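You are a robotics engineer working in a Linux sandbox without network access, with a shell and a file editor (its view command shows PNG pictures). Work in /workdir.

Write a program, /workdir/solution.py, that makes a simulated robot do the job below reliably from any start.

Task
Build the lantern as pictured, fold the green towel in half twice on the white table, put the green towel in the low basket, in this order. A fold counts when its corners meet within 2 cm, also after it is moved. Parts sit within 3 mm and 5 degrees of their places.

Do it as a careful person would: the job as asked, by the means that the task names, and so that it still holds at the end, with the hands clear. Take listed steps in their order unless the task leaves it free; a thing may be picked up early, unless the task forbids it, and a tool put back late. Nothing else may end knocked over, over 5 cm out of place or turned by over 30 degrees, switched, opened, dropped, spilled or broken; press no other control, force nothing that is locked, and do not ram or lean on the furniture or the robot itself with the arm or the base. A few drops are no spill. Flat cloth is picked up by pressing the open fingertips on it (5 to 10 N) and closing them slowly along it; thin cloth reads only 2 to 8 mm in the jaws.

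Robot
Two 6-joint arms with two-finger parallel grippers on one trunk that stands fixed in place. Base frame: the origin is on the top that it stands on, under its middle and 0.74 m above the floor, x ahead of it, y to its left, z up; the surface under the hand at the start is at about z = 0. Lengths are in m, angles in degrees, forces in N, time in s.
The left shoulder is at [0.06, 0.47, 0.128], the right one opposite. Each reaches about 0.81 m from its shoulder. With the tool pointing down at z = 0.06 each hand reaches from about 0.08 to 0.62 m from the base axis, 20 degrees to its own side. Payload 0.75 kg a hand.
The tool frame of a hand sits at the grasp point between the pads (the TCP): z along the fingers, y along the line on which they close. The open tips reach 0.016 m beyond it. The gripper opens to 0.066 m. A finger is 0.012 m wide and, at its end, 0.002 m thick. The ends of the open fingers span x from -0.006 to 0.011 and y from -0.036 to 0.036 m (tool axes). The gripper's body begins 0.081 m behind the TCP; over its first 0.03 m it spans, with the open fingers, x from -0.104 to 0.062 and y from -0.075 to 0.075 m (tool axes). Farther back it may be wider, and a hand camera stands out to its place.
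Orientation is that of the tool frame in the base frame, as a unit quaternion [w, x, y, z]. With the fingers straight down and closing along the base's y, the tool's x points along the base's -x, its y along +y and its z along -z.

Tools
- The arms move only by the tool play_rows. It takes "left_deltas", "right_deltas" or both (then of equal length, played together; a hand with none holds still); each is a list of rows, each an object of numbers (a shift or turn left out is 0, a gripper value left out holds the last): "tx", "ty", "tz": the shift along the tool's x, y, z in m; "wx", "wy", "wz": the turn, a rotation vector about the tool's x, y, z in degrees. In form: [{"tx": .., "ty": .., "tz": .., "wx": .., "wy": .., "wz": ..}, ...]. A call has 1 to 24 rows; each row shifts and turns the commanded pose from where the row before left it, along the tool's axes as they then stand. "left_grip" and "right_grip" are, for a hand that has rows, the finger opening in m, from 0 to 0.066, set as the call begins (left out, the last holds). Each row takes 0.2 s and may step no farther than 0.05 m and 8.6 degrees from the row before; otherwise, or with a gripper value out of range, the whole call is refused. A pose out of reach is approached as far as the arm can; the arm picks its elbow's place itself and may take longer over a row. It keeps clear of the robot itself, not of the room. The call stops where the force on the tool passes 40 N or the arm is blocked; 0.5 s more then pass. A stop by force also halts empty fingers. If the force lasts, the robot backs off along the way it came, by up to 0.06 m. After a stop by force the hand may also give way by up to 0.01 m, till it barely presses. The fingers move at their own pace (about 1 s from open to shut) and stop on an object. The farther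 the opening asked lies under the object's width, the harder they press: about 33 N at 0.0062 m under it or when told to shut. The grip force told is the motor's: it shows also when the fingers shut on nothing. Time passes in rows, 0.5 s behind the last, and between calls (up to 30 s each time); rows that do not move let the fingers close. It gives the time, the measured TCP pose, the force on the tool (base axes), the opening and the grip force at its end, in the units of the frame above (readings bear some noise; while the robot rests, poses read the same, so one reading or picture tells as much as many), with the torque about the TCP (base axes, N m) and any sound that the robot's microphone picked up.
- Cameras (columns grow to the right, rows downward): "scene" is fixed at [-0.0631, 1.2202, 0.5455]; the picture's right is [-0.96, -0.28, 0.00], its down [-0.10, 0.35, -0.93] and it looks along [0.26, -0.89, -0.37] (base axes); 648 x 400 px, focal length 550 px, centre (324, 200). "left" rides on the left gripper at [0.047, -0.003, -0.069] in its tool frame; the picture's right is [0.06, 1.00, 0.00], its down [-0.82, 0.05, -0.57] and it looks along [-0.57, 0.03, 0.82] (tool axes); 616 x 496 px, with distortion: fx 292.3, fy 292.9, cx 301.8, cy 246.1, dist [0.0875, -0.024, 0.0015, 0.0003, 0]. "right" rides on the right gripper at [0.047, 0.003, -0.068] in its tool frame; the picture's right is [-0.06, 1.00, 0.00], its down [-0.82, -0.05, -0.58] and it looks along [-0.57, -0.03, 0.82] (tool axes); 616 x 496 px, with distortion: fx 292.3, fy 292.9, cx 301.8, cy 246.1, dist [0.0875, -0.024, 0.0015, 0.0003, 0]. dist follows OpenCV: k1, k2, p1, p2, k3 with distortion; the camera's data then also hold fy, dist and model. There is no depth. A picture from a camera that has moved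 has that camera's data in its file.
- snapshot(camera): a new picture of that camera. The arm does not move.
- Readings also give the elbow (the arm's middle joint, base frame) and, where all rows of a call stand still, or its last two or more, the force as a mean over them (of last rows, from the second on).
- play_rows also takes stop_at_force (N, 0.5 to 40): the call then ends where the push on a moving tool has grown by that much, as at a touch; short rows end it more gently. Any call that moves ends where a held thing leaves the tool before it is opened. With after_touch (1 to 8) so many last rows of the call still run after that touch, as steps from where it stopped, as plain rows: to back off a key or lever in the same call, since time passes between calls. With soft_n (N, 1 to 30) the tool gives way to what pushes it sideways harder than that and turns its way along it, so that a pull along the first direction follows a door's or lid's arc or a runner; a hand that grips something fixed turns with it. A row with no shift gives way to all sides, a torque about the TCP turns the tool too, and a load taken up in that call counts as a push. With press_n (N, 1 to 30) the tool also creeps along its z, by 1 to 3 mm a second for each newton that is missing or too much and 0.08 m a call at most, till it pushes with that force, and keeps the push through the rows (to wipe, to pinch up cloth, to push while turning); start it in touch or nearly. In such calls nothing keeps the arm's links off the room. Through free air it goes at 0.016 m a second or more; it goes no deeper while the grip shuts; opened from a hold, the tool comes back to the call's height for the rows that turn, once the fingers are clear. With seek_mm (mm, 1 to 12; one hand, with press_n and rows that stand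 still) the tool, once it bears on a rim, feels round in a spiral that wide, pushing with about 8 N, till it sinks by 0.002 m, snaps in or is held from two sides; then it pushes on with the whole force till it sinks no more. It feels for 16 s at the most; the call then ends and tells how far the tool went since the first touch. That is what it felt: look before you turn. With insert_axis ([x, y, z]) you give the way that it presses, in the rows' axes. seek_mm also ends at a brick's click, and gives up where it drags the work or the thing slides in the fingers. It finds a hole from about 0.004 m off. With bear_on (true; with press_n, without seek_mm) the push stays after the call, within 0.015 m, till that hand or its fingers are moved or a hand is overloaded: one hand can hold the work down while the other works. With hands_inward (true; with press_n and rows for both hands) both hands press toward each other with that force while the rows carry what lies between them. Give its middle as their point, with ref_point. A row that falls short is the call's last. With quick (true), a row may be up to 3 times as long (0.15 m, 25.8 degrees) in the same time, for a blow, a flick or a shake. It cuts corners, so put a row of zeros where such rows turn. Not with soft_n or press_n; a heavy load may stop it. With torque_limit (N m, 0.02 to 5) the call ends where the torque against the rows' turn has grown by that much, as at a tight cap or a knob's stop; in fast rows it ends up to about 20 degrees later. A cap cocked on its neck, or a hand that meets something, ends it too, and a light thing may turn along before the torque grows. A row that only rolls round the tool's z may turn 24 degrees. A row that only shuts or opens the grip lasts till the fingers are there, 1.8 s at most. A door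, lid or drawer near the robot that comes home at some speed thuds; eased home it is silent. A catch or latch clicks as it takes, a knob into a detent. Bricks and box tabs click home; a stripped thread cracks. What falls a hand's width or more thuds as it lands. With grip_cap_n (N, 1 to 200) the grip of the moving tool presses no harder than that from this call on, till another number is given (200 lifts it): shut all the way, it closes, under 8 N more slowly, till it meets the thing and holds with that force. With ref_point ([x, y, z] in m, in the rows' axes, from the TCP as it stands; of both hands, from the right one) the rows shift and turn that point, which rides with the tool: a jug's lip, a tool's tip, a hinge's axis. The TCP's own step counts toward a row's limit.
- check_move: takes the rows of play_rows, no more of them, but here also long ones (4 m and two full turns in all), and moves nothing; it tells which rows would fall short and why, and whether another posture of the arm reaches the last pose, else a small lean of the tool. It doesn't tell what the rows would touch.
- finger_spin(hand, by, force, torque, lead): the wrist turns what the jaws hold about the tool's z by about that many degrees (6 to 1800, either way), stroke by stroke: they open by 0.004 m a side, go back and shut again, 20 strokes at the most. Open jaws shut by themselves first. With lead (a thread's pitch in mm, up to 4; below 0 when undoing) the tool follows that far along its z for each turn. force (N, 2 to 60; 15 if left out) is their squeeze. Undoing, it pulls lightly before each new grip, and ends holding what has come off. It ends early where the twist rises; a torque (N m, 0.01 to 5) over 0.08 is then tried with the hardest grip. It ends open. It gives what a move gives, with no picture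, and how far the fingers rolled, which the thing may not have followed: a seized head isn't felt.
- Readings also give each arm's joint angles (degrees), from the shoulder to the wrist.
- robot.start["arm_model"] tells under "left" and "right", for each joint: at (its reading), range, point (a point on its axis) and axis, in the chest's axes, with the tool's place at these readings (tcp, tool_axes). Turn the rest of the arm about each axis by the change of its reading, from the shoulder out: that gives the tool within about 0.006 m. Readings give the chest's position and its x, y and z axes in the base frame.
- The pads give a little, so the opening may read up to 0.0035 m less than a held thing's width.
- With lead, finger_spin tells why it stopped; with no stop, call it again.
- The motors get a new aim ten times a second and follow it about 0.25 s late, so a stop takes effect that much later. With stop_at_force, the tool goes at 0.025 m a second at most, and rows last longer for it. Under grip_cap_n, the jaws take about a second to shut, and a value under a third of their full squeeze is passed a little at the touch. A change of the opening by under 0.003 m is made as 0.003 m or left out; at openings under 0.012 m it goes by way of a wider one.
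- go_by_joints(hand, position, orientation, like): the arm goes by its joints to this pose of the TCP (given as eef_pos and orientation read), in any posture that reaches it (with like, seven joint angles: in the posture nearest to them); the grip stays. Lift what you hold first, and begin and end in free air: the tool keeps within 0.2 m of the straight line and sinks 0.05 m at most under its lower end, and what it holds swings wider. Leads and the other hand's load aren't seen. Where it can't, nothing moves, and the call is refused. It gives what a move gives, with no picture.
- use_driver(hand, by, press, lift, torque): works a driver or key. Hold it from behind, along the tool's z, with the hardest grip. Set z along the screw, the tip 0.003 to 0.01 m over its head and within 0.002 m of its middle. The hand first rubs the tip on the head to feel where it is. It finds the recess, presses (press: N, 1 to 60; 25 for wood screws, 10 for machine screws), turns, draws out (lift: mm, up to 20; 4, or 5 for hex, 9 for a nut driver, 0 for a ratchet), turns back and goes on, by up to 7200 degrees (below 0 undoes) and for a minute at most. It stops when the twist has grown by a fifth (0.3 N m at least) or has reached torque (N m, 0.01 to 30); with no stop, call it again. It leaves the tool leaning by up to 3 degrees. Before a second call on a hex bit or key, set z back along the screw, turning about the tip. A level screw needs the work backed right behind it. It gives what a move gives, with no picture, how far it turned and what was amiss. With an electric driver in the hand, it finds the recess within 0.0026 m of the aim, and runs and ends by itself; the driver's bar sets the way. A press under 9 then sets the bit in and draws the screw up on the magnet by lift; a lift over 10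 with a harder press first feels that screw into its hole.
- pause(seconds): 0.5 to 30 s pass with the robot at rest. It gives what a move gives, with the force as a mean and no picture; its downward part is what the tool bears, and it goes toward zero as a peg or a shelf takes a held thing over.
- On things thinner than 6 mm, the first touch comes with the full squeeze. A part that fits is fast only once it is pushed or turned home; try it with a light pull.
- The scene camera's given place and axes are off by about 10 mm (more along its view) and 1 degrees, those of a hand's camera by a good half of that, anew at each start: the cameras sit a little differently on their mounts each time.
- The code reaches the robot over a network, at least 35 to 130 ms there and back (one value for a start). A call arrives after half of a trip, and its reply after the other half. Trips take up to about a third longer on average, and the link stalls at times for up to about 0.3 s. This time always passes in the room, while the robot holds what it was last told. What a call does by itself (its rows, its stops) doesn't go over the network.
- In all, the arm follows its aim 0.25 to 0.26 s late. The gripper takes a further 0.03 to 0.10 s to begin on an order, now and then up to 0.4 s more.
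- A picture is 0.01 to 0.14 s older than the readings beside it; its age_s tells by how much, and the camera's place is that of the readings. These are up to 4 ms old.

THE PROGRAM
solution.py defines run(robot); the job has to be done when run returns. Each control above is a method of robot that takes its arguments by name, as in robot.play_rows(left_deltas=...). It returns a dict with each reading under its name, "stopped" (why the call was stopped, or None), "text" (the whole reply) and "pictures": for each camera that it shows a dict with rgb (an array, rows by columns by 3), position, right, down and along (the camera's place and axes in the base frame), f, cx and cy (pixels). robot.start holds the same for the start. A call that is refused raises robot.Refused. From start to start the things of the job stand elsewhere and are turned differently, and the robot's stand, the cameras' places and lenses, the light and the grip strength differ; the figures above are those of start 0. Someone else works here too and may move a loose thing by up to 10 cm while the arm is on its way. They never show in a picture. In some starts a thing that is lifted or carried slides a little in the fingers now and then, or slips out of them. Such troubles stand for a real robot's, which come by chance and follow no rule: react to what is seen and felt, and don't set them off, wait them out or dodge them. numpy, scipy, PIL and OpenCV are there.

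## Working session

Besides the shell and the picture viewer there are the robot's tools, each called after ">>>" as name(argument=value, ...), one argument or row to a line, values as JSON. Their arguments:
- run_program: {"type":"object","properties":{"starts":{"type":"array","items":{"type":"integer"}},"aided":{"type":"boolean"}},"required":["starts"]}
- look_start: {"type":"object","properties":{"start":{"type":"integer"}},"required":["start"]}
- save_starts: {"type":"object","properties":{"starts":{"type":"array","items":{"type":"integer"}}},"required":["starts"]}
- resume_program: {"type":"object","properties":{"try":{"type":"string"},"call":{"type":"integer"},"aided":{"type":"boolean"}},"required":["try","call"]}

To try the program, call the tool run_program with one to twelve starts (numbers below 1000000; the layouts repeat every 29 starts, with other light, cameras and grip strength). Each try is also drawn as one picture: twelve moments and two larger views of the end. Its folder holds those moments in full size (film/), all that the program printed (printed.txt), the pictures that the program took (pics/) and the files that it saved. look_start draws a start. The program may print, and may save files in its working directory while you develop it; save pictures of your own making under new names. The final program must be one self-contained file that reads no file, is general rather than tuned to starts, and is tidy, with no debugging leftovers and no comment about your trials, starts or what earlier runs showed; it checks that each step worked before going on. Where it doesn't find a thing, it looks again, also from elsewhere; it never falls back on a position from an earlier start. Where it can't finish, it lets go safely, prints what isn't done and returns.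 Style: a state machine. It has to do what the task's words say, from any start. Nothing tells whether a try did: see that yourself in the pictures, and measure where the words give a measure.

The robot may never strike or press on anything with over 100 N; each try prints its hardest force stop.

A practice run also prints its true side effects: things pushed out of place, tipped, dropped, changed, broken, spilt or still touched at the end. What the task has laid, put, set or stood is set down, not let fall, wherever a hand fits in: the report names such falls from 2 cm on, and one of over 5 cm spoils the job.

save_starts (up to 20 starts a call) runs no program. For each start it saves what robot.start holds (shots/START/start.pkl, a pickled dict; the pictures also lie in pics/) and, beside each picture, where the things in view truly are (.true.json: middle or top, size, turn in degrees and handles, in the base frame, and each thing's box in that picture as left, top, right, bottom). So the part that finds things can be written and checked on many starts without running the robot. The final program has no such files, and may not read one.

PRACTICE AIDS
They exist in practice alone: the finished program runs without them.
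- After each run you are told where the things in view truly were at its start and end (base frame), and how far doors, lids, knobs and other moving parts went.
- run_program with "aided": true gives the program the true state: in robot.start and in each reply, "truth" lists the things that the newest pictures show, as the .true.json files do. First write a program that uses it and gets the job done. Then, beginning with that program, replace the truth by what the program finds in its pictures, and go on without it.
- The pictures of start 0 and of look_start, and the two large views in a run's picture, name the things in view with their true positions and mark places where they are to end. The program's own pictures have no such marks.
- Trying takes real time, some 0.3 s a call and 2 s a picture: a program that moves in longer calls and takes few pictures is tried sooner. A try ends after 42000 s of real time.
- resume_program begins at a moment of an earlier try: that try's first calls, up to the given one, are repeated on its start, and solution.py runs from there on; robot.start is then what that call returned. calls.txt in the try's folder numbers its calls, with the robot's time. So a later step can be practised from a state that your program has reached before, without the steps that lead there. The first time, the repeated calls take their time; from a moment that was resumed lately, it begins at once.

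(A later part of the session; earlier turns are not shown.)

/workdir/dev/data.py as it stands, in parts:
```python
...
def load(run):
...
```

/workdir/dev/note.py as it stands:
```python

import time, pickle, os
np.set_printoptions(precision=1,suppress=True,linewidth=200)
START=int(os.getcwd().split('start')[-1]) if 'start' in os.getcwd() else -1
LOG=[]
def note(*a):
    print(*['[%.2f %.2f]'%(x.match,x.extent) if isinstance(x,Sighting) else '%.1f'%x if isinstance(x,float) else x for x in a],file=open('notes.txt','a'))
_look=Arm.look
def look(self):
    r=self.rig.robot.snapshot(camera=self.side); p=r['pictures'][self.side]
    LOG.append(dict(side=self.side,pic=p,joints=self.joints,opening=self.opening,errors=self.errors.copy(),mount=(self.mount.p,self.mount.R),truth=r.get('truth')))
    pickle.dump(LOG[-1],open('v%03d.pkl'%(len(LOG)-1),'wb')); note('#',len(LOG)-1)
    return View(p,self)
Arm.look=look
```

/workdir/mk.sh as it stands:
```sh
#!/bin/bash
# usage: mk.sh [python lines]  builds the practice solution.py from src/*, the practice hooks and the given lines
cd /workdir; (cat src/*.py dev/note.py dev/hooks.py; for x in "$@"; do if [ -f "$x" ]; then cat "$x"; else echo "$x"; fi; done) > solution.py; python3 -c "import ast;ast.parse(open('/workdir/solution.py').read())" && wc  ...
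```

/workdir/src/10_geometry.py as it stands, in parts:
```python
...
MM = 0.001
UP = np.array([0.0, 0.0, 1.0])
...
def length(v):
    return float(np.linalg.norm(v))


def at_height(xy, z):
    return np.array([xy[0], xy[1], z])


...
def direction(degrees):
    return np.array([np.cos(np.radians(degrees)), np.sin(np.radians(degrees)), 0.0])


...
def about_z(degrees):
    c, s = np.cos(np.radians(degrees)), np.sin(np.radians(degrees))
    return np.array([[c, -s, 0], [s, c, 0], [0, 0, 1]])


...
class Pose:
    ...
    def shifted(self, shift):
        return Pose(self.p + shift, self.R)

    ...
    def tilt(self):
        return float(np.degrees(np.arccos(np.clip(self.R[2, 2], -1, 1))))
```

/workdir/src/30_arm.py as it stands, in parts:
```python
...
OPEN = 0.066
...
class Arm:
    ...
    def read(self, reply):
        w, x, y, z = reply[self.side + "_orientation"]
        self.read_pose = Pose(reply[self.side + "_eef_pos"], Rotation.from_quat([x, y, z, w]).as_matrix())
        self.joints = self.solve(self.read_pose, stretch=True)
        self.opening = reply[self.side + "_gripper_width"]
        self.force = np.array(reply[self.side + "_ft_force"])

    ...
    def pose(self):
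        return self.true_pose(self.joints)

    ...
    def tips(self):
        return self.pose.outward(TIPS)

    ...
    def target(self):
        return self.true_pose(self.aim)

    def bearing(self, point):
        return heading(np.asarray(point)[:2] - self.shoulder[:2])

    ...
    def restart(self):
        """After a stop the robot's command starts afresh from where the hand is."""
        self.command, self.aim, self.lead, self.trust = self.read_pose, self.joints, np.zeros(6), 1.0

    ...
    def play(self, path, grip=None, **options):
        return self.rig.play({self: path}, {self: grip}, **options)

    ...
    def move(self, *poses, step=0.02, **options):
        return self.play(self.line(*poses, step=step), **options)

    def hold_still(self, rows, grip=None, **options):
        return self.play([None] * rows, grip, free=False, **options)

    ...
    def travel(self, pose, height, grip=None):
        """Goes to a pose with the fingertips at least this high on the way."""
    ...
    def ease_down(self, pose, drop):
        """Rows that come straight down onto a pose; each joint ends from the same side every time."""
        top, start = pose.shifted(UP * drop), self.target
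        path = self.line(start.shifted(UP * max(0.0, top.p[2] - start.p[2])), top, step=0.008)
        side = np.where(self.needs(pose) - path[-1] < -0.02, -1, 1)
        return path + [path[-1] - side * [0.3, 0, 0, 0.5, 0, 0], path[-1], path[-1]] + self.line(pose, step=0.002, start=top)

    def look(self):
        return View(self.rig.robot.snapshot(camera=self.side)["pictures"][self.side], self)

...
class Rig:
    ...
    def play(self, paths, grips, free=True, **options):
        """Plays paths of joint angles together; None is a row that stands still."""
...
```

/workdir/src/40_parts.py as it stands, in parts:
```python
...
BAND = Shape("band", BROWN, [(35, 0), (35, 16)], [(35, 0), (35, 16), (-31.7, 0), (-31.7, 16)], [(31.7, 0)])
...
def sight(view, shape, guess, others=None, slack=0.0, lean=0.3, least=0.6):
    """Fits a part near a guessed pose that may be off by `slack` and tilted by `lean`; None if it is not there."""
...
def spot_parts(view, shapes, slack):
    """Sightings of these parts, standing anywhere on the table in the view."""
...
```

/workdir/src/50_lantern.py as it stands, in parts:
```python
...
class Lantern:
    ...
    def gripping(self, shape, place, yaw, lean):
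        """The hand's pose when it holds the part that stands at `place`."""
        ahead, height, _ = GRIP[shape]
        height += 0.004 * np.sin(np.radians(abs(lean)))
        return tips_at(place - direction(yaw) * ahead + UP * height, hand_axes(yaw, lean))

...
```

```bash
cd /workdir && cat src/50_lantern.py
```

```text
# ---------------------------------------------------------------- building the lantern

SEAT = {FOOT: 0.0, CUP: 0.024, TEALIGHT: 0.0287, GLASS: 0.024, BAND: 0.024, CROWN: 0.088}    # above the table
MOUTH = {FOOT: 0.0, CUP: 0.030, TEALIGHT: 0.038, GLASS: 0.030, BAND: 0.094, CROWN: 0.094}   # where it enters
# Where the fingertips take each part: how far ahead of them its axis is, their height on it and its width there.
# The band is wider than the jaws open, so it is taken by a chord.
GRIP = {FOOT: (0.0, 0.025, 0.055), CUP: (0.0, 0.007, 0.045), TEALIGHT: (0.0, 0.010, 0.038),
        GLASS: (0.0, 0.050, 0.062), BAND: (0.019, 0.003, 0.065), CROWN: (0.0, 0.008, 0.064)}
CLEAR_HEIGHT = 0.135

# Looks over the left arm's side of the table: bearing, reach, height, yaw from the bearing, lean.
SURVEY = [(-35, 0.33, 0.23, 0, 15), (-65, 0.33, 0.23, 0, 10), (-75, 0.17, 0.22, -15, -3), (-35, 0.16, 0.22, 0, -3),
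          (5, 0.17, 0.22, 10, -3), (0, 0.33, 0.23, 0, 15), (-5, 0.36, 0.21, -75, 10), (-25, 0.44, 0.20, -110, 5),
          (-55, 0.42, 0.20, 80, 10), (-65, 0.30, 0.19, 60, 20)]
SURVEY_AGAIN = [(-45, 0.42, 0.2, 20, 10), (-20, 0.42, 0.2, 0, 10), (5, 0.42, 0.2, 10, 10), (25, 0.28, 0.22, 0, 5),
                (-15, 0.25, 0.2, 30, 0), (-55, 0.24, 0.2, -30, 0), (-70, 0.38, 0.2, -50, 5), (-80, 0.26, 0.2, -45, 5),
                (-40, 0.30, 0.2, 150, 0), (-60, 0.44, 0.2, 0, 5)]


def hand_hull(opening):
    """Points on the outside of the hand, tool frame."""
    half = opening / 2 / MM
    fingers = [(x + (x - 2.5) * share * 1.3, side * (half + 3 + 19 * share), 16 - 44 * share)
               for x in (-6, 2.5, 11) for side in (1, -1) for share in (0, 0.25, 0.5, 1, 1.5)]
    body = [(x, y, -81) for x in (-35, 0, 35) for y in (-75, -40, 0, 40, 75)]
    ends = [(x, y, z) for x, z in ((-104, -81), (-70, -81), (45, -52), (66, -62)) for y in (-25, 0, 25)]
    return np.array(fingers + body + ends) * MM


def clearance(points, posts):
    """Least distance of points from upright posts (x, y, radius, height)."""
    aside = np.linalg.norm(points[:, None, :2] - posts[:, :2], axis=2) - posts[:, 2]
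    above = points[:, 2:] - posts[:, 3]
    return np.where((aside > 0) & (above > 0), np.hypot(aside, above), np.maximum(aside, above)).min()


class Lantern:
    """The left arm's work: it finds the parts and fits them together one by one."""

    def __init__(self, rig):
        self.rig, self.arm = rig, rig.left
        self.places = {}                   # where each loose part, and the foot, stands
        self.fitted = []                   # parts that sit on the foot
        self.views, self.ground = [], None
        self.held = None                   # pose of the part in the hand, tool frame
        self.lean = 0.0

    def stack(self):
        return {shape: Pose(self.places[FOOT] + UP * SEAT[shape]) for shape in [FOOT] + self.fitted}

    def standing(self, but=None):
        things = {**{shape: Pose(place) for shape, place in self.places.items()}, **self.stack()}
        return {shape: pose for shape, pose in things.items() if shape is not but}

    def look_around(self, stations):
        views = []
        for bearing, reach, height, yaw, lean in stations:
            place = at_height(self.arm.shoulder + direction(bearing) * reach, height)
            self.arm.travel(Pose(place, hand_axes(bearing + yaw, lean)), CLEAR_HEIGHT, OPEN)
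            views.append(self.arm.look())
        return views

    def sightings_in(self, views, slack):
        for view in views:
            view.place()
        found = [sight(view, shape, Pose(place), self.standing(but=shape), slack, least=0.72)
                 for view in views for shape, place in self.places.items()]
        return [s for s in found if s and s.extent > 0.4 and colour_fits(s)]

    def survey(self):
        """Finds all parts and calibrates the left arm on them."""
        views = self.look_around(SURVEY)
        self.arm.mount = find_mount(views, self.arm.mount)
        for slack, stations in ((0.06, []), (0.015, []), (0.015, SURVEY_AGAIN)):
            views += self.look_around(stations)
            for view in views:
                view.place()
            sightings = agreed([s for view in views for s in spot_parts(view, PARTS, slack)], 1.2 * slack)
            if len(sightings) < 6:
                raise Trouble("hardly any of the lantern's parts are in sight")
            self.places = calibrate([self.arm], sightings, {})
            if slack < 0.05 and len(self.places) == len(PARTS):
                self.views = views
                return
        raise Trouble("some of the lantern's parts are not in sight")

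    def calibrate_other_arm(self, arm):
        """The right arm looks at the same parts, so that both arms agree on where things are."""
        nearest = sorted(self.places.values(), key=lambda place: place[1])
        views = []
        for i, (bearing, reach, height, twist) in enumerate([(55, 0.33, 0.25, 0), (70, 0.45, 0.17, -35), (62, 0.56, 0.24, 35),
                                                             (50, 0.52, 0.27, -30), (72, 0.55, 0.16, 30), (65, 0.42, 0.30, 0),
                                                             (75, 0.28, 0.16, 30)]):
            place = at_height(arm.shoulder + direction(bearing) * reach, height)
            pose = arm.viewpoint(place, nearest[i % 3], twist)
            if arm.reaches(pose):
                arm.go(pose, OPEN)
                views.append(arm.look())
        arm.mount = find_mount(views, arm.mount)
        for view in views:
            view.place()
        sightings = [s for view in views for s in spot_parts(view, PARTS, 0.08)]
        sightings = [s for s in sightings if length(s.pose.p - self.places[s.shape]) < 0.11]
        if len(sightings) < 3:
            raise Trouble("the right hand does not see the lantern's parts")
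        calibrate([arm], sightings, self.places)
        sightings = self.sightings_in(self.views + views, 0.01)
        self.places.update(calibrate([self.arm, arm], sightings, {}))
        for view in self.views:
            view.place()
        self.ground = Ground(self.views, self.places, self.arm.shoulder)

    def gripping(self, shape, place, yaw, lean):
        """The hand's pose when it holds the part that stands at `place`."""
        ahead, height, _ = GRIP[shape]
        height += 0.004 * np.sin(np.radians(abs(lean)))
        return tips_at(place - direction(yaw) * ahead + UP * height, hand_axes(yaw, lean))

    def opening_for(self, shape):
        return min(OPEN, GRIP[shape][2] + 0.012)

    def best_way(self, shape, place, leans):
        """The yaw and lean at which the hand takes a part at `place` with the most room around it."""
        posts = [(*pose.p[:2], other.radius, pose.p[2] + other.height) for other, pose in self.standing(but=shape).items()
                 if length((pose.p - place)[:2]) > 0.01]
        posts = np.array(posts + [(*self.arm.shoulder[:2], 0.07, 0.2), (0, 0, 0.05, 0.5)])
        hull, bearing = hand_hull(self.opening_for(shape)), self.arm.bearing(place)
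        ways = []
        for lean in leans:
            for turn in range(-130, 131, 10):
                pose = self.gripping(shape, place, bearing + turn, lean)
                above = pose.shifted(UP * max(0.05, CLEAR_HEIGHT - place[2]))
                joints = [self.arm.joints_for(p) for p in (pose, above)]
                if all(q is not None and 40 < q[2] < 168 for q in joints):
                    points = pose.outward(hull)
                    room = min(clearance(points, posts), 0.02) + min(self.ground.chart.lookup(self.ground.room, points).min(), 0.02) / 2
                    ways.append((room / MM - 0.04 * abs(turn) - 0.15 * lean, bearing + turn, lean))
        if not ways:
            raise Trouble(f"the {shape.name} is out of reach")
        return max(ways)[1:]

    def look_for(self, shape):
        """Looks for a part that is not where it was: from near by, then from all over."""
        arm, was = self.arm, self.places[shape]
        stations = sorted(SURVEY + SURVEY_AGAIN, key=lambda s: length(
            (arm.shoulder + direction(s[0]) * s[1] + direction(s[0] + s[3]) * 0.08 - was)[:2]))
        for station in stations:
            view, = self.look_around([station])
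            found = spot_parts(view, [shape], 0.012)
            if shape is FOOT and self.fitted:
                found = [s for s in [sight(view, FOOT, Pose(was), slack=0.11)] if s and s.extent > 0.4 and abs(s.pose.p[2]) < 0.01]
            if found:
                self.places[shape] = at_height(found[0].pose.p, 0)
                return
        raise Trouble(f"the {shape.name} is not in sight")

    def carrying_height(self, shape, goal):
        """How high the fingertips go on the way: only as high as it takes, in case the part should slip."""
        way = np.linspace(self.arm.tips[:2], goal[:2], 12)
        tops = [pose.p[2] + other.height for other, pose in self.standing(but=shape).items()
                if np.linalg.norm(way - pose.p[:2], axis=1).min() < 0.17]
        return max(tops + [0.02]) + 0.022 + GRIP[shape][1]

    def site(self):
        """Where to build: a spot with room round it, in easy reach and well away from the towel."""
        spots = self.ground.chart.points().reshape(-1, 3)
        reach = np.linalg.norm(spots[:, :2] - self.arm.shoulder[:2], axis=1)
        gaps = np.min([np.linalg.norm(spots - place, axis=1) - shape.radius
                       for shape, place in self.places.items() if shape is not FOOT], axis=0) - FOOT.radius
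        room = self.ground.room.ravel()
        merit = (2 * np.minimum(gaps, 0.045) + np.minimum(spots[:, 1] - self.ground.towel_side, 0.24) + 0.5 * np.minimum(room, 0.12)
                 - 0.3 * np.maximum(np.abs(reach - 0.32) - 0.05, 0))
        staying = np.linalg.norm(spots - self.places[FOOT], axis=1) < 0.005
        usable = (gaps > 0.015) & (room > 0.06) & (self.ground.bare_room.ravel() > 0.03) & (0.2 < reach) & (reach < 0.45)
        return spots[np.where(staying, merit + 0.015, np.where(usable, merit, -1)).argmax()]

    def pick(self, shape):
        arm, place = self.arm, self.places[shape]
        yaw, self.lean = self.best_way(shape, place, range(0, 36, 5))
        back = -direction(yaw) * (0.005 if shape is BAND else 0.0)
        over = UP * (shape.height - GRIP[shape][1] + 0.004)
        lookout = self.gripping(shape, place + over, yaw, self.lean) * Pose([0.012, 0, -0.045])
        arm.travel(lookout, CLEAR_HEIGHT, self.opening_for(shape))
        for slack in (0.012, 0.003):
            found = sight(arm.look(), shape, Pose(place), self.standing(but=shape), slack, least=0.55)
            if not found:
                self.look_for(shape)
                raise Trouble(f"the {shape.name} has been moved")
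            place = found.pose.p
            hover = self.gripping(shape, place + over + back, yaw, self.lean)
            note("pick", shape.name, yaw, self.lean, place / MM, found)
            for attempt in range(6):
                miss = (hover.outward(TIPS) - arm.tips) @ about_z(yaw)
                note("  miss", miss / MM)
                if length(miss) < 0.002 and abs(miss[1]) < max(0.0005, (self.opening_for(shape) - GRIP[shape][2]) / 5):
                    break
                arm.play(arm.ease_down(hover, 0.005))
                if slack > 0.01:
                    break
        self.places[shape] = at_height(place, 0)
        grip = self.gripping(shape, place, yaw, self.lean)
        arm.move(grip.shifted(back), grip.shifted(-back / 3), step=0.003, free=False)
        for attempt in range(3):
            high = arm.tips[2] - grip.outward(TIPS)[2]
            note("  high", high / MM, arm.force)
            if abs(high) < 0.001:
                break
            if high > 0.005:
                raise Trouble(f"a finger has come down on the {shape.name}")
            arm.move(arm.target.shifted(-UP * high), step=0.001, free=False)
        self.held = arm.pose.inverse() * Pose(place)
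        arm.hold_still(5, grip=0)
        note("gripped", arm.opening / MM, (arm.pose.p - arm.target.p) / MM, arm.force)
        if abs(arm.opening - GRIP[shape][2]) > 0.007:
            raise Trouble(f"the fingers have missed the {shape.name}")
        arm.move(arm.target.shifted(UP * 0.04), step=0.01)
        self.measure_held(shape, arm.look(), 0.005)

    def measure_held(self, shape, view, slack=0.003):
        found = sight(view, shape, view.tool * self.held, self.standing(but=shape), slack, lean=1.5, least=0.5)
        if not found or abs(self.arm.opening - GRIP[shape][2]) > 0.008:
            raise Trouble(f"the {shape.name} is not held as it should be")
        self.held = view.tool.inverse() * found.pose
        note("held", self.held.p / MM, found.pose.R[:2, 2] * 57.3, found, self.arm.opening / MM)

    def measure_seat(self, shape, view, slack):
        """The lantern's axis at table level, from the foot's outline and, for the upper parts, the glass's."""
        things = {**self.standing(), shape: view.tool * self.held}
        foot = sight(view, FOOT, things.pop(FOOT), things, slack, least=0.5)
        if not foot:
            raise Trouble("the foot is not where it was")
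        self.places[FOOT] = foot.pose.p
        note("foot", foot.pose.p / MM, foot)
        if GLASS in self.fitted:
            things = {**self.standing(), shape: view.tool * self.held}
            glass = sight(view, GLASS, things.pop(GLASS), things, least=0.5)
            if glass:
                note("glass", glass.pose.outward(UP * 0.07) / MM, glass.pose.R[:2, 2] * 57.3, glass)
                return at_height(glass.pose.outward(UP * GLASS.height), foot.pose.p[2])
        return foot.pose.p

    def upright(self, yaw):
        """The hand's axes that have the held part upright."""
        R = hand_axes(yaw, self.lean)
        return turned(np.degrees(np.cross(R @ self.held.R[:, 2], UP))) @ R

    def holding_at(self, place, R):
        return Pose(place - R @ self.held.p, R)

    def let_go(self, shape):
        arm = self.arm
        arm.hold_still(3, grip=self.opening_for(shape))
        start = arm.target.shifted(UP * max(0.0, arm.pose.p[2] - arm.target.p[2]))
        away = -unit(at_height(start.R[:, 2] - start.R[:, 0], 0))
        if shape is BAND:
            start = start.shifted(away * 0.02 + UP * 0.002)
        arm.move(start, start.shifted(UP * 0.02), start.shifted(UP * 0.05 + away * 0.02 * self.lean / 20), step=0.006)

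    def set_down(self, shape, place):
        arm = self.arm
        R = self.upright(self.best_way(shape, place, [self.lean])[0])
        arm.travel(self.holding_at(place + UP * 0.02, R), self.carrying_height(shape, place))
        self.measure_held(shape, arm.look())
        arm.move(self.holding_at(place - UP * 0.003, R), step=0.003, free=False)
        self.places[shape] = at_height((arm.pose * self.held).p, 0)
        self.let_go(shape)
        found = sight(arm.look(), shape, Pose(self.places[shape]), self.standing(but=shape), 0.005)
        note("set down", found.pose.p / MM, found)

    def fit(self, shape):
        arm = self.arm
        yaw, _ = self.best_way(shape, self.places[FOOT] + UP * SEAT[shape], [self.lean])
        R = self.upright(yaw)
        top = max(pose.p[2] + other.height for other, pose in self.stack().items()) - self.places[FOOT][2]
        arm.travel(self.holding_at(self.places[FOOT] + UP * (top + 0.02), R), self.carrying_height(shape, self.places[FOOT]))
        view = arm.look()
        axis = self.measure_seat(shape, view, 0.012)
        self.measure_held(shape, view)
        R = self.upright(yaw)
        arm.play(arm.ease_down(self.holding_at(axis + UP * (max(top - 0.004, MOUTH[shape]) + 0.004), R), 0.005))
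        nudge = np.zeros(3)
        for attempt in range(12):
            if attempt % 3 == 0:
                view = arm.look()
                axis = self.measure_seat(shape, view, 0.0)
                self.measure_held(shape, view)
            miss = (arm.pose * self.held).p - axis
            nudge -= 0.6 * at_height(miss, 0)
            arm.play(arm.ease_down(self.holding_at(axis + nudge + UP * (MOUTH[shape] - 0.005), R), 0.010), free=False)
            miss = (arm.pose * self.held).p - axis - UP * MOUTH[shape]
            note("peck", miss / MM, arm.force)
            if miss[2] < -0.0025:
                break
        else:
            raise Trouble(f"the {shape.name} does not go in")
        arm.move(self.holding_at(axis + nudge + UP * (SEAT[shape] - 0.004), R), step=0.003, free=False)
        note("down", ((arm.pose * self.held).p - axis - UP * SEAT[shape]) / MM, arm.force, arm.opening / MM)
        arm.look()
        self.let_go(shape)
        self.fitted.append(shape)
        del self.places[shape]
        view = arm.look()
        things = self.standing()
        foot = sight(view, FOOT, things.pop(FOOT), things, 0.003, least=0.5)
        if foot:
            self.places[FOOT] = foot.pose.p
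        things = self.standing()
        found = sight(view, shape, things.pop(shape), things, 0.003, lean=3, least=0.3)
        note("after", foot and foot.pose.p / MM, found and (found.pose.p - self.places[FOOT] - UP * SEAT[shape]) / MM, found and found.pose.tilt(), found)
        self.places[FOOT] = at_height(self.places[FOOT], 0)
```

```bash
cd /workdir && ls runs out start0/pics shots/13 && cat dev/exp_band.py dev/lib.py dev/v.py dev/truth.py && cat dev/n.sh && python3 -c "
import json,glob
for f in glob.glob('shots/13/pics/*scene*.true.json')+glob.glob('shots/13/*scene*.true.json'):
    d=json.load(open(f)); print(json.dumps(d)[:6000])
"
```

```text
out:
006_start13_ms.pkl
006_start42_ms.pkl
006_start71_ms.pkl
m.png
m1.png
m2.png
mount.pkl
o13.txt
o42.txt
o71.txt
poses.pkl

runs:
003_start3
004_start3
005_start3
006_start13
006_start42
006_start71
007_start3
008_start13
009_start13
009_start42
009_start71
010_start13
010_start42
010_start71
011_start20
011_start5
012_start13
013_start13
014_start13
015_start13
016_start13
017_start13
018_start13
019_start13
020_start42
021_start42
022_start42
023_start13
024_start13
025_start13

shots/13:
pics
start.pkl

start0/pics:
000_left.json
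000_left.png
000_right.json
000_right.png
000_scene.json
000_scene.png
RESUME=('023',124)
def PATCH(job):
    lan=job.lantern; arm=lan.arm; place=lan.places[BAND]; home=np.array([0.36,0.26,0]); moved=False; k=0
    for lean,push,cap in [(0,6,10),(0,6,10),(0,6,200),(15,6,10),(15,6,200),(0,6,5),(25,6,10),(0,2,10),(0,6,18)]:
      for rep in range(3):
        k+=1; yaw=arm.bearing(place)+(k*37%50-25)
        g=lambda p:lan.gripping(BAND,p,yaw,lean)
        arm.travel(g(place+UP*0.02)*Pose([0.012,0,-0.04]),0.08,OPEN)
        v=arm.look(); f=sight(v,BAND,Pose(place),{},0.02,least=0.5) or (spot_parts(v,[BAND],0.012)+[None])[0]
        if not f: print('lost'); job.state=None; return
        place=f.pose.p; d=direction(yaw)*MM
        arm.play(arm.ease_down(g(place+UP*0.017-5*d),0.005))
        arm.move(g(place-5*d),g(place+(3+push)*d),step=0.003,free=False)
        arm.hold_still(7,grip=0,grip_cap_n=cap); w=[arm.opening]
        arm.move(arm.target.shifted(UP*0.02),step=0.005); w.append(arm.opening)
        arm.hold_still(24); w.append(arm.opening); held=None
        if w[-1]>0.05:
            v=arm.look(); f=sight(v,BAND,Pose(place+UP*0.02+push*d),{},0.008,lean=3,least=0.4)
            if f: held=(v.tool.inverse()*f.pose).p; tilt=f.pose.tilt()
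            place=at_height(arm.tips,0)+19*d
            to=home if length(place-home)>0.03 else place
            arm.travel(g(to+UP*0.01),0.1 if not moved else 0.03); moved=True; w.append(arm.opening); arm.move(g(to-UP*0.001),step=0.003,free=False); place=to
        print(lean,push,cap,np.array(w)*1e3,held is not None and (held*1e3,round(tilt,1)))
        w=[arm.opening]
        for j in range(4):
            arm.hold_still(4,grip=OPEN,**({'grip_cap_n':200} if j else {})); w.append(arm.opening)
            if arm.opening>0.0657: break
        print('    release',np.array(w)*1e3); arm.move(arm.target.shifted(-10*d),arm.target.shifted(-10*d+UP*0.04),step=0.008)
    job.state=None
"""Loads src/* as a module-like namespace for offline work."""
import glob,pickle,sys,numpy as np
for _f in sorted(glob.glob('/workdir/src/*.py')):
    exec(compile(open(_f).read(),_f,'exec'),globals())
np.set_printoptions(precision=2,suppress=True,linewidth=200)
class FakeRobot:
    def __init__(s,n): s.start=pickle.load(open(f'/workdir/shots/{n%29}/start.pkl','rb'))
def rgb8(v,gain=0.8): return np.ascontiguousarray((np.clip(v.light*gain,0,1)**(1/2.2)*255).astype(np.uint8)[...,::-1])
def overlay(v,items,others=None,zoom=3,size=None):
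    """items: [(shape,pose)] -> rotated crop round the first"""
    im=cv2.resize(rgb8(v),None,fx=zoom,fy=zoom,interpolation=cv2.INTER_CUBIC); box=None
    for sh,p in items:
        o=Outline(v,sh,p,{k:q for k,q in (others or {}).items() if k is not sh}); ok=v.shows(o.pixels)
        for q,k in zip(o.pixels,ok): cv2.circle(im,tuple(np.int32((q+0.5)*zoom*8-4)),8,(0,255,0) if k else (255,0,0),-1,cv2.LINE_AA,3)
        if box is None: box=(o.pixels.min(0)+o.pixels.max(0))/2; half=size or max(60,int(np.ptp(o.pixels,axis=0).max()*0.65))
    c=cv2.getRectSubPix(im,(2*half*zoom,2*half*zoom),tuple(map(float,box*zoom)))
    return cv2.resize(cv2.rotate(c,cv2.ROTATE_180),(400,400),interpolation=cv2.INTER_AREA)
def tiles(ims,cols=4,name='/workdir/out/m.png'):
    ims=list(ims); ims+=[np.zeros_like(ims[0])]*(-len(ims)%cols)
    cv2.imwrite(name,np.vstack([np.hstack(ims[i:i+cols]) for i in range(0,len(ims),cols)]))
import sys; sys.path.insert(0,'/workdir/dev')
from lib import *
def loadv(run,i,rig=None):
    run=glob.glob(f'/workdir/runs/{run}*')[0]; d=pickle.load(open(f'{run}/v{i:03d}.pkl','rb'))
    rig=rig or Rig(FakeRobot(int(run.split('start')[1]))); a=getattr(rig,d['side'])
    a.errors=d['errors']; a.mount=Pose(*d['mount']); a.joints=d['joints']; a.opening=d['opening']
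    v=View(d['pic'],a); v.truth=d.get('truth'); return v
def whole(v,label='',k=0.75):
    im=cv2.resize(cv2.rotate(rgb8(v),cv2.ROTATE_180),None,fx=k,fy=k,interpolation=cv2.INTER_AREA); cv2.putText(im,str(label),(4,16),0,0.55,(0,255,255),1); return im
if __name__=='__main__':
    tiles([whole(loadv(sys.argv[1],int(i)),i,float(sys.argv[3])) for i in sys.argv[4:]],int(sys.argv[2]))
import json
def truth(s):
    th={}
    for c in ['scene','left','right']:
        try: d=json.load(open(f'/workdir/shots/{s}/pics/000_{c}.true.json'))
        except Exception: continue
        for t in d['things']: th.setdefault(t['name'],t)
    return th
#!/bin/bash
cat /workdir/runs/$1*/notes.txt | awk '/^#/{printf "#%s ",$2;next}{print}' | sed 's/  */ /g; s/\[ /[/g; s/ \]/]/g' | cut -c1-170
{"time_s": 0.0, "things": [{"name": "lantern foot", "centre": [0.314, 0.181, 0.015], "size": [0.088, 0.088, 0.03], "yaw": -98.0, "tilt": 0, "foot_top_z": [0.0, 0.03], "box": [252, 260, 308, 297]}, {"name": "lantern cup", "centre": [0.3, 0.396, 0.007], "size": [0.045, 0.045, 0.014], "yaw": 127.0, "tilt": 0, "foot_top_z": [0.0, 0.014], "box": [211, 338, 249, 368]}, {"name": "lantern tealight", "centre": [0.38, 0.299, 0.009], "size": [0.038, 0.038, 0.017], "yaw": 3.0, "tilt": 0, "foot_top_z": [0.0, 0.017], "box": [194, 296, 222, 319]}, {"name": "lantern glass", "centre": [0.47, 0.228, 0.035], "size": [0.062, 0.062, 0.07], "yaw": -88.0, "tilt": 0, "foot_top_z": [0.0, 0.07], "box": [153, 237, 197, 294]}, {"name": "lantern band", "centre": [0.474, 0.323, 0.008], "size": [0.07, 0.07, 0.016], "yaw": -30.0, "tilt": 0, "foot_top_z": [0.0, 0.016], "box": [113, 291, 166, 324]}, {"name": "lantern crown", "centre": [0.202, 0.253, 0.013], "size": [0.064, 0.064, 0.025], "yaw": -41.0, "tilt": 0, "foot_top_z": [0.0, 0.025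], "box": [315, 291, 361, 323]}, {"name": "green towel", "centre": [0.387, -0.113, 0.004], "corners": [[0.33, 0.041, 0.004], [0.254, -0.347, 0.003], [0.429, -0.326, 0.014], [0.505, 0.129, 0.003]], "top_z": 0.018, "own_corners": [[0.254, -0.347, 0.003], [0.395, -0.222, 0.008], [0.505, 0.129, 0.003], [0.418, -0.054, 0.008]], "lies_open": 0.81, "box": [195, 191, 378, 264]}, {"name": "white table", "top": [0.35, -0.1, 0.0], "size": [1.28, 0.84], "yaw": -90.0}, {"name": "low basket", "top": [0.399, -0.453, 0.004], "size": [0.182, 0.362], "yaw": -90.0}, {"name": "leaflet", "centre": [0.648, -0.105, 0.133], "size": [0.42, 0.193, 0.265], "yaw": -93.0, "tilt": 0, "foot_top_z": [0.0, 0.265], "box": [81, 86, 263, 251]}, {"name": "low basket", "centre": [0.399, -0.453, 0.034], "size": [0.194, 0.374, 0.068], "yaw": -90.0, "tilt": 0, "foot_top_z": [0.0, 0.068], "box": [254, 151, 407, 199]}, {"name": "laundry powder box", "centre": [0.7, 0.25, 0.118], "size": [0.19, 0.098, 0.235], "yaw": -90.0, "tilt": 0, "foot_top_z": [0.0, 0.235], "box": [0, 122, 106, 280]}]}
```

View /workdir/start0/pics/000_scene.png

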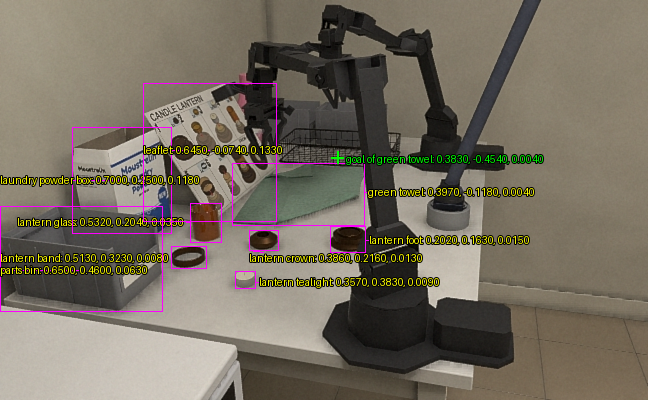

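```bash
cd /workdir && ls runs/003_start3 runs/003_start3/pics runs/004_start3/pics runs/005_start3/pics | head -80; cat runs/003_start3/calls.txt | cut -c1-150 | head -30
```

```text
runs/003_start3:
calls.txt
film
film.png
log.pkl
pics
printed.txt
solution.py

runs/003_start3/pics:
000_left.json
000_left.png
000_right.json
000_right.png
000_scene.json
000_scene.png
002_left.json
002_left.png
004_right.json
004_right.png
007_right.json
007_right.png
009_right.json
009_right.png
011_right.json
011_right.png
014_right.json
014_right.png
016_left.json
016_left.png
017_scene.json
017_scene.png

runs/004_start3/pics:
000_left.json
000_left.png
000_right.json
000_right.png
000_scene.json
000_scene.png
003_left.json
003_left.png
006_left.json
006_left.png
008_left.json
008_left.png
010_left.json
010_left.png
014_left.json
014_left.png
016_left.json
016_left.png
018_left.json
018_left.png
022_left.json
022_left.png
024_left.json
024_left.png
026_left.json
026_left.png
028_left.json
028_left.png
032_left.json
032_left.png
034_left.json
034_left.png
037_left.json
037_left.png
040_left.json
040_left.png
042_left.json
042_left.png
045_left.json
045_left.png
047_left.json
047_left.png
050_left.json
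050_left.png
053_left.json
053_left.png
1 2.0 s play_rows
2 2.0 s snapshot
3 3.8 s play_rows
4 3.8 s snapshot
5 5.4 s play_rows
6 5.4 s snapshot
7 6.8 s play_rows
8 6.8 s snapshot
9 8.6 s play_rows
10 8.6 s snapshot
11 10.8 s play_rows
12 10.8 s snapshot
13 12.2 s play_rows
14 12.2 s snapshot
15 12.3 s snapshot
16 12.3 s check_move
```

```bash
cd /workdir && python3 -c "
import cv2,glob,numpy as np
fs=sorted(glob.glob('runs/003_start3/pics/0*_[lr]*.png'))[2:]
ims=[cv2.resize(cv2.rotate(cv2.imread(f),cv2.ROTATE_180),None,fx=0.5,fy=0.5) for f in fs]
for im,f in zip(ims,fs): cv2.putText(im,f[-13:],(4,16),0,0.5,(0,255,255),1)
ims+=[ims[0]*0]*(-len(ims)%4)
cv2.imwrite('out/m.png',np.vstack([np.hstack(ims[i:i+4]) for i in range(0,len(ims),4)]))"
```

```text
(no output)
```

View /workdir/out/m.png

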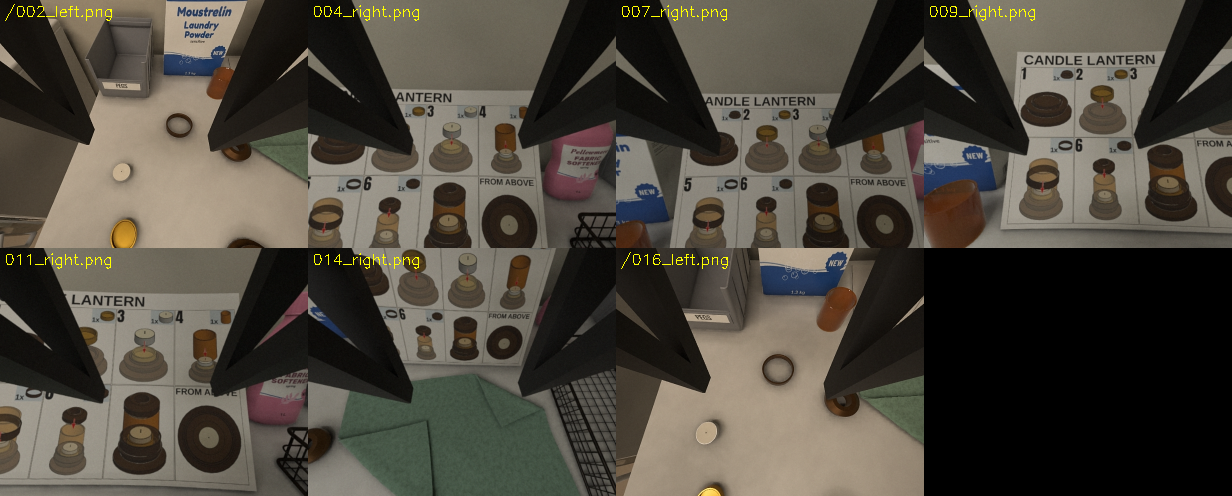

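```bash
cd /workdir && cat > dev/exp_band.py <<'EOF'
RESUME=('023',124)
def PATCH(job):
    lan=job.lantern; arm=lan.arm; place=lan.places[BAND]; home=np.array([0.36,0.26,0]); moved=False; k=0; robot=job.rig.robot
    for lean,ahead,cap,rel in [(0,10,10,'two'),(0,10,10,'spin'),(0,19,6,''),(0,21,6,''),(0,19,12,''),(20,10,10,'two'),(20,15,8,''),(20,17,8,''),(20,19,8,''),(20,17,200,''),(10,17,8,''),(10,19,8,'')]:
      for rep in range(2):
        k+=1; yaw=arm.bearing(place)+(k*37%50-25)
        g=lambda p:lan.gripping(BAND,p+direction(yaw)*0.019,yaw,lean)
        d=direction(yaw)*MM
        arm.travel(g(place+UP*0.02-19*d)*Pose([0.012,0,-0.04]),0.08,OPEN)
        v=arm.look(); f=sight(v,BAND,Pose(place),{},0.02,least=0.5) or (spot_parts(v,[BAND],0.012)+[None])[0]
        if not f: print('lost'); job.state=None; return
        place=f.pose.p
        arm.play(arm.ease_down(g(place+UP*0.017-24*d),0.005))
        arm.move(g(place-24*d),g(place-ahead*d),step=0.003,free=False); true=((place-arm.tips)@d/MM/MM,arm.tips[2]/MM)
        arm.hold_still(7,grip=0,grip_cap_n=cap); w=[arm.opening]
        arm.move(arm.target.shifted(UP*0.02),step=0.005); w.append(arm.opening)
        for j in range(2): arm.hold_still(24); w.append(arm.opening)
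        held=None
        if w[-1]>0.05:
            v=arm.look(); f=sight(v,BAND,Pose(at_height(arm.tips,0.02)+19*d),{},0.008,lean=3,least=0.4)
            if f: held=(f.pose.p-arm.tips)@about_z(yaw); tilt=f.pose.tilt()
            place=at_height(arm.tips,0)+19*d
            to=home if length(place-home)>0.03 else place
            arm.travel(g(to+UP*0.01-19*d),0.1 if not moved else 0.03); moved=True; w.append(arm.opening); arm.move(g(to-UP*0.001-19*d),step=0.003,free=False); place=to
        print(lean,ahead,cap,np.array(true),np.array(w)*1e3,held is not None and (held*1e3,round(tilt,1)),end=' ')
        w=[]
        if rel=='two':
            arm.hold_still(4,grip=arm.opening-0.0032); w.append(arm.opening)
        if rel!='spin':
            arm.hold_still(4,grip=OPEN); w.append(arm.opening)
        if arm.opening<0.0657:
            r=robot.finger_spin(hand='left',by=6,force=2); arm.read(r); arm.restart(); w.append(-arm.opening)
            if k<4: print(r['text'][:300])
        print('release',np.array(w)*1e3); arm.move(arm.target.shifted(-10*d),arm.target.shifted(-10*d+UP*0.04),step=0.008)
    job.state=None
EOF
./mk.sh dev/exp_band.py
```

```text
1220 solution.py
```

>>> resume_program(
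  try="023_start13",
  call=124,
)

```text
start 13: the program ran to its end; ended at 968 s after 331 calls; force stops 0; side effects: none; picture: runs/026_start13/film.png
truly, at the start (base frame, m): lantern foot middle [0.314, 0.181, 0.015], turned -98.0 degrees; lantern cup middle [0.3, 0.396, 0.007], turned 127.0 degrees; lantern tealight middle [0.38, 0.299, 0.009], turned 3.0 degrees; lantern glass middle [0.47, 0.228, 0.035], turned -88.0 degrees; lantern band middle [0.474, 0.323, 0.008], turned -30.0 degrees; lantern crown middle [0.202, 0.253, 0.013], turned -41.0 degrees; green towel middle [0.387, -0.113, 0.004], its own corners [[0.254, -0.347, 0.003], [0.395, -0.222, 0.008], [0.505, 0.129, 0.003], [0.418, -0.054, 0.008]], 81% lying open; white table top [0.35, -0.1, 0.0], turned -90.0 degrees; low basket top [0.399, -0.453, 0.004], turned -90.0 degrees; leaflet middle [0.648, -0.105, 0.133], turned -93.0 degrees; low basket middle [0.399, -0.453, 0.034], turned -90.0 degrees; laundry powder box middle [0.7, 0.25, 0.118], turned -90.0 degrees
truly, at the end (base frame, m): lantern foot middle [0.406, 0.429, 0.015], turned -56.0 degrees; lantern glass middle [0.407, 0.43, 0.059], turned -63.0 degrees; lantern band middle [0.407, 0.226, 0.008], turned -48.0 degrees; lantern crown middle [0.202, 0.253, 0.013], turned -41.0 degrees; green towel middle [0.387, -0.113, 0.004], its own corners [[0.254, -0.347, 0.003], [0.395, -0.222, 0.008], [0.505, 0.129, 0.003], [0.418, -0.054, 0.008]], 81% lying open; white table top [0.35, -0.1, 0.0], turned -90.0 degrees; low basket top [0.399, -0.453, 0.004], turned -90.0 degrees; low basket middle [0.399, -0.453, 0.034], turned -90.0 degrees; laundry powder box middle [0.7, 0.25, 0.118], turned -90.0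 degrees; parts bin middle [0.65, 0.46, 0.063], turned -90.0 degrees; parts bin middle [0.395, -0.66, 0.063], turned -90.0 degrees; leaflet middle [0.648, -0.105, 0.133], turned -93.0 degrees
_width: 0.066
left_grasp_force: 0.1
left_joint angles: [34.9, 12.0, 0.0, 117.5, 2.6, 51.6
release [ 65.3  65.3 -66. ]
0 10 10 [8.6 1.2] [65.5 65.5 65.5 65.3 65.3] (array([16.9,  0.1, -2.7]), 0.9) t: 270.9
left_eef_pos: [0.3521, 0.2646, 0.0183]
left_orientation: [-0.011, 0.343, 0.939, -0.018]
left_ft_force: [1.9, -0.7, 1.4]
left_mean force: [1.7, -1.45, 1.6]
left_moment: [0.11, 0.17, 0.0]
left_gripper_width: 0.066
left_grasp_force: 0.0
left_joint angles: [33.8, 13.2, 0.0, 115.7, 3.0, 52.0, -8
release [ 65.3  65.3 -66. ]
0 10 10 [ 9.6 -0.1] [65.5 65.5 65.5 65.5 65.5] (array([17.5,  0.3, -2.1]), 1.2) t: 303.6
left_eef_pos: [0.359, 0.2557, 0.0192]
left_orientation: [-0.011, 0.452, 0.892, -0.021]
left_ft_force: [0.8, -0.9, 2.4]
left_mean force: [0.87, -0.66, 1.83]
left_moment: [0.09, 0.15, 0.04]
left_gripper_width: 0.066
left_grasp_force: 0.1
left_joint angles: [34.3, 14.9, 0.0, 113.0, 3.1, 53.2, 
release [-66.]
0 10 10 [10.4  2.8] [56.1 38.4  0.   0. ] False release [-0.]
0 19 6 [18.   2.7] [64.8 64.4 64.4 64.4 51.2] (array([18.4,  0.1, -5.4]), 2.8) release [66.]
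0 19 6 [19.2  2.1] [64.8 64.8 64.8 64.8 64.8] (array([19. ,  0.1, -3.9]), 1.3) release [ 64.8 -66. ]
0 21 6 [20.3  1.8] [62.1 57.6 39.9  0. ] False release [65.6 -0. ]
0 21 6 [21.4  0.6] [59.8 42.3  0.   0. ] False release [66.]
0 19 12 [17.6  2.3] [65.1 65.1 64.9 64.9 64.9] (array([17.8,  0.3, -3.9]), 1.1) release [66.]
0 19 12 [18.7  2.6] [37.6  5.3  0.   0. ] False release [65.6 -0. ]
20 10 10 [9.5 3.8] [57.5 37.2  0.   0. ] False release [ 0. 66.]
20 10 10 [8.7 3.8] [41.7  1.9  0.   0. ] False release [ 0. 66.]
20 15 8 [15.   2.9] [65.3 65.3 65.3 65.3 65.3] (array([17. ,  0.4, -4.9]), 1.2) release [ 65.3 -66. ]
20 15 8 [15.9  3.3] [57.8 29.8  0.   0. ] False release [66.]
20 17 8 [16.4  2.2] [26.9 17.   0.   0. ] False release [66.]
20 17 8 [16.8  4.4] [65.1 65.1 65.1 65.1 65.1] (array([16.9, -0. , -6.1]), 0.8) release [ 65.1 -66. ]
20 19 8 [21.2  3.9] [57.6 37.7  0.   0. ] False release [65.6 -0. ]
20 19 8 [20.1  3.1] [37.6 16.7  0.   0. ] False release [66.]
20 17 200 [15.9  3.8] [64.6 64.4 64.4 64.4 64.4] (array([16.8,  0.2, -5.7]), 1.5) release [66.]
20 17 200 [18.7  3.3] [0. 0. 0. 0.] False release [65.6 -0. ]
10 17 8 [16.8  2.1] [63.8 63.8 63.8 63.8 63.8] (array([18.8,  0.1, -4. ]), 1.2) release [ 63.6 -66. ]
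10 17 8 [18.  2.] [64.6 64.6 44.2  0. ] False release [66.]
10 19 8 [20.4  5.6] [40.8 19.7  0.   0. ] False release [66.]
10 19 8 [18.8  2.7] [57.8 29.1  0.   0. ] False release [65.8]
```

```bash
cd /workdir && cat > dev/exp_band.py <<'EOF'
RESUME=('023',124)
def PATCH(job):
    lan=job.lantern; arm=lan.arm; place=lan.places[BAND]; home=np.array([0.36,0.26,0]); moved=False; k=0; robot=job.rig.robot
    for lean,ahead,cap,cmd in [(0,12,12,61.5),(0,12,200,59),(10,12,12,61.5),(-10,12,12,61.5),(20,12,12,61.5)]:
      for rep in range(8 if lean==0 else 6):
        k+=1; yaw=arm.bearing(place)+(k*37%50-25)
        g=lambda p:lan.gripping(BAND,p+direction(yaw)*0.019,yaw,lean)
        d=direction(yaw)*MM
        arm.travel(g(place+UP*0.02-19*d)*Pose([0.012,0,-0.04]),0.08,OPEN)
        v=arm.look(); f=sight(v,BAND,Pose(place),{},0.02,least=0.5) or (spot_parts(v,[BAND],0.012)+[None])[0]
        if not f: print('lost'); job.state=None; return
        place=f.pose.p
        arm.play(arm.ease_down(g(place+UP*0.017-24*d),0.005))
        arm.move(g(place-24*d),g(place-ahead*d),step=0.003,free=False); true=((place-arm.tips)@d/MM/MM,arm.tips[2]/MM)
        arm.hold_still(5,grip=cmd*MM,grip_cap_n=cap); w=[arm.opening]; held=None
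        if w[0]>0.0635:
            arm.move(arm.target.shifted(UP*0.02),step=0.005); w.append(arm.opening)
            t=arm.target; arm.move(t.shifted(UP*0.03),t,t.shifted(30*d),t,t.shifted(UP*0.03),t,step=0.03); w.append(arm.opening)
            arm.hold_still(24); arm.hold_still(24); w.append(arm.opening)
            v=arm.look(); f=sight(v,BAND,Pose(at_height(arm.tips,0.02)+19*d),{},0.008,lean=3,least=0.4)
            if f: held=(f.pose.p-arm.tips)@about_z(yaw); tilt=f.pose.tilt()
            place=at_height(arm.tips,0)+19*d
            if w[-1]>0.063:
                to=home if length(place-home)>0.03 else place
                arm.travel(g(to+UP*0.01-19*d),0.1 if not moved else 0.03); moved=True; w.append(arm.opening); arm.move(g(to-UP*0.001-19*d),step=0.003,free=False); place=to
        else: place=at_height(arm.tips,0)+24*d
        print(lean,cap,np.array(true),np.array(w)*1e3,held is not None and (held*1e3,round(tilt,1)),end=' ')
        for j in range(6):
            arm.hold_still(2,grip=OPEN)
            if arm.opening>0.0657: break
        else:
            j='spin'; r=robot.finger_spin(hand='left',by=6,force=2); arm.read(r); arm.restart()
        print('rel',j); arm.move(arm.target.shifted(-10*d),arm.target.shifted(-10*d+UP*0.04),step=0.008)
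    job.state=None
EOF
./mk.sh dev/exp_band.py
```

```text
1219 solution.py
```

>>> resume_program(
  try="023_start13",
  call=124,
)

```text
start 13: the program ran to its end; ended at 1131 s after 466 calls; force stops 0; side effects: none; picture: runs/027_start13/film.png
truly, at the start (base frame, m): lantern foot middle [0.314, 0.181, 0.015], turned -98.0 degrees; lantern cup middle [0.3, 0.396, 0.007], turned 127.0 degrees; lantern tealight middle [0.38, 0.299, 0.009], turned 3.0 degrees; lantern glass middle [0.47, 0.228, 0.035], turned -88.0 degrees; lantern band middle [0.474, 0.323, 0.008], turned -30.0 degrees; lantern crown middle [0.202, 0.253, 0.013], turned -41.0 degrees; green towel middle [0.387, -0.113, 0.004], its own corners [[0.254, -0.347, 0.003], [0.395, -0.222, 0.008], [0.505, 0.129, 0.003], [0.418, -0.054, 0.008]], 81% lying open; white table top [0.35, -0.1, 0.0], turned -90.0 degrees; low basket top [0.399, -0.453, 0.004], turned -90.0 degrees; leaflet middle [0.648, -0.105, 0.133], turned -93.0 degrees; low basket middle [0.399, -0.453, 0.034], turned -90.0 degrees; laundry powder box middle [0.7, 0.25, 0.118], turned -90.0 degrees
truly, at the end (base frame, m): lantern foot middle [0.406, 0.429, 0.015], turned -56.0 degrees; lantern glass middle [0.407, 0.43, 0.059], turned -63.0 degrees; lantern band middle [0.377, 0.243, 0.008], turned -18.0 degrees; lantern crown middle [0.202, 0.253, 0.013], turned -41.0 degrees; green towel middle [0.387, -0.113, 0.004], its own corners [[0.254, -0.347, 0.003], [0.395, -0.222, 0.008], [0.505, 0.129, 0.003], [0.418, -0.054, 0.008]], 81% lying open; white table top [0.35, -0.1, 0.0], turned -90.0 degrees; low basket top [0.399, -0.453, 0.004], turned -90.0 degrees; low basket middle [0.399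, -0.453, 0.034], turned -90.0 degrees; laundry powder box middle [0.7, 0.25, 0.118], turned -90.0 degrees; parts bin middle [0.65, 0.46, 0.063], turned -90.0 degrees; parts bin middle [0.395, -0.66, 0.063], turned -90.0 degrees
0 12 [11.1  1.1] [65.3 65.3 65.3 65.3 63.8] (array([16.9,  0.1, -3.6]), 1.0) rel 0
0 12 [12.5  2.5] [65.3 65.3 65.3 65.3 65.3] (array([17.8,  0.3, -4.2]), 0.7) rel 0
0 12 [11.6  2.9] [65.3 65.3 64.4 64.4 64.4] (array([18.6,  0.1, -5.4]), 0.4) rel 0
0 12 [11.2  2.7] [65.3 65.3 65.3 65.3 65.3] (array([17.6,  0.4, -4.5]), 0.7) rel 0
0 12 [10.6  2.6] [65.1 65.1 65.1 65.1 65.1] (array([18. , -0.1, -4.5]), 0.8) rel 0
0 12 [11.7  2.9] [65.3 65.3 65.3 65.3 65.3] (array([17.6,  0.3, -4.7]), 0.5) rel 0
0 12 [11.1  2.3] [65.3 65.3 65.3 65.3 65.3] (array([17. , -0. , -4.1]), 1.0) rel 0
0 12 [13.5  2.2] [65.3 65.3 61.4 61.4] False rel 0
0 200 [13.  3.] [64.9 64.9 64.9 64.9 64.9] (array([17.3, -0.2, -4.7]), 0.9) rel 0
0 200 [13.3  1.9] [58.8] False rel 0
0 200 [12.   3.8] [64.8 64.8 64.8 64.8 64.8] (array([17. ,  0. , -5.7]), 0.8) rel 0
0 200 [12.5  2.9] [63.8 63.8 63.8 63.8 63.8] (array([19.7,  0.3, -4.7]), 0.7) rel 0
0 200 [12.8  1.5] [63.9 63.9 63.9 63.9 63.9] (array([19.4, -0.3, -3.4]), 0.8) rel 0
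0 200 [12.4  2.6] [63.6 63.6 63.6 63.6 63.6] (array([20. ,  0.3, -4.3]), 1.1) rel 0
0 200 [12.5  2.3] [64.6 64.4 58.7 58.7] False rel spin
0 200 [10.6  4.2] [60.] False rel 0
10 12 [12.1  2.5] [65.1 65.1 61.9 61.9] False rel 0
10 12 [12.   2.9] [61.2] False rel 0
10 12 [11.6  3.5] [61.4] False rel 0
10 12 [11.9  3. ] [65.1 65.1 65.1 65.1 65.1] (array([17.2, -0.3, -5.1]), 1.1) rel 0
10 12 [13.2  1.8] [63.2] False rel 0
10 12 [12.6  4.1] [65.1 65.1 65.1 65.1 65.1] (array([17.1,  0.3, -6.1]), 1.4) rel 0
-10 12 [12.5  2. ] [65.5 65.5 65.5 65.5 65.5] (array([18.7, -0.2, -4. ]), 0.3) rel 0
-10 12 [12.2  2.6] [65.3 65.3 65.3 65.3 65.3] (array([18.3,  0. , -4.3]), 0.4) rel 0
-10 12 [12.4  2.2] [65.5 65.5 65.5 65.5 65.5] (array([18.8, -0.2, -4.2]), 0.2) rel 0
-10 12 [12.5  2.2] [65.3 65.3 65.3 65.3 65.3] (array([19. ,  0.3, -4. ]), 0.2) rel 0
-10 12 [11.9  4.7] [61.5] False rel spin
-10 12 [13.   3.1] [65.3 65.3 65.3 65.3 65.3] (array([18.5, -0.1, -5.2]), 0.8) rel 0
20 12 [13.   3.9] [61.] False rel 0
20 12 [12.2  4.1] [61.9] False rel 0
20 12 [13.2  3.5] [65.1 65.1 65.1 65.1 65.1] (array([17. , -0.4, -5.6]), 0.7) rel 0
20 12 [12.   2.6] [61.7] False rel spin
20 12 [13.   3.8] [65.1 65.1 65.1 65.1 65.1] (array([17. , -0.2, -5.5]), 1.1) rel 0
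20 12 [11.8  3.8] [61.9] False rel 0
```

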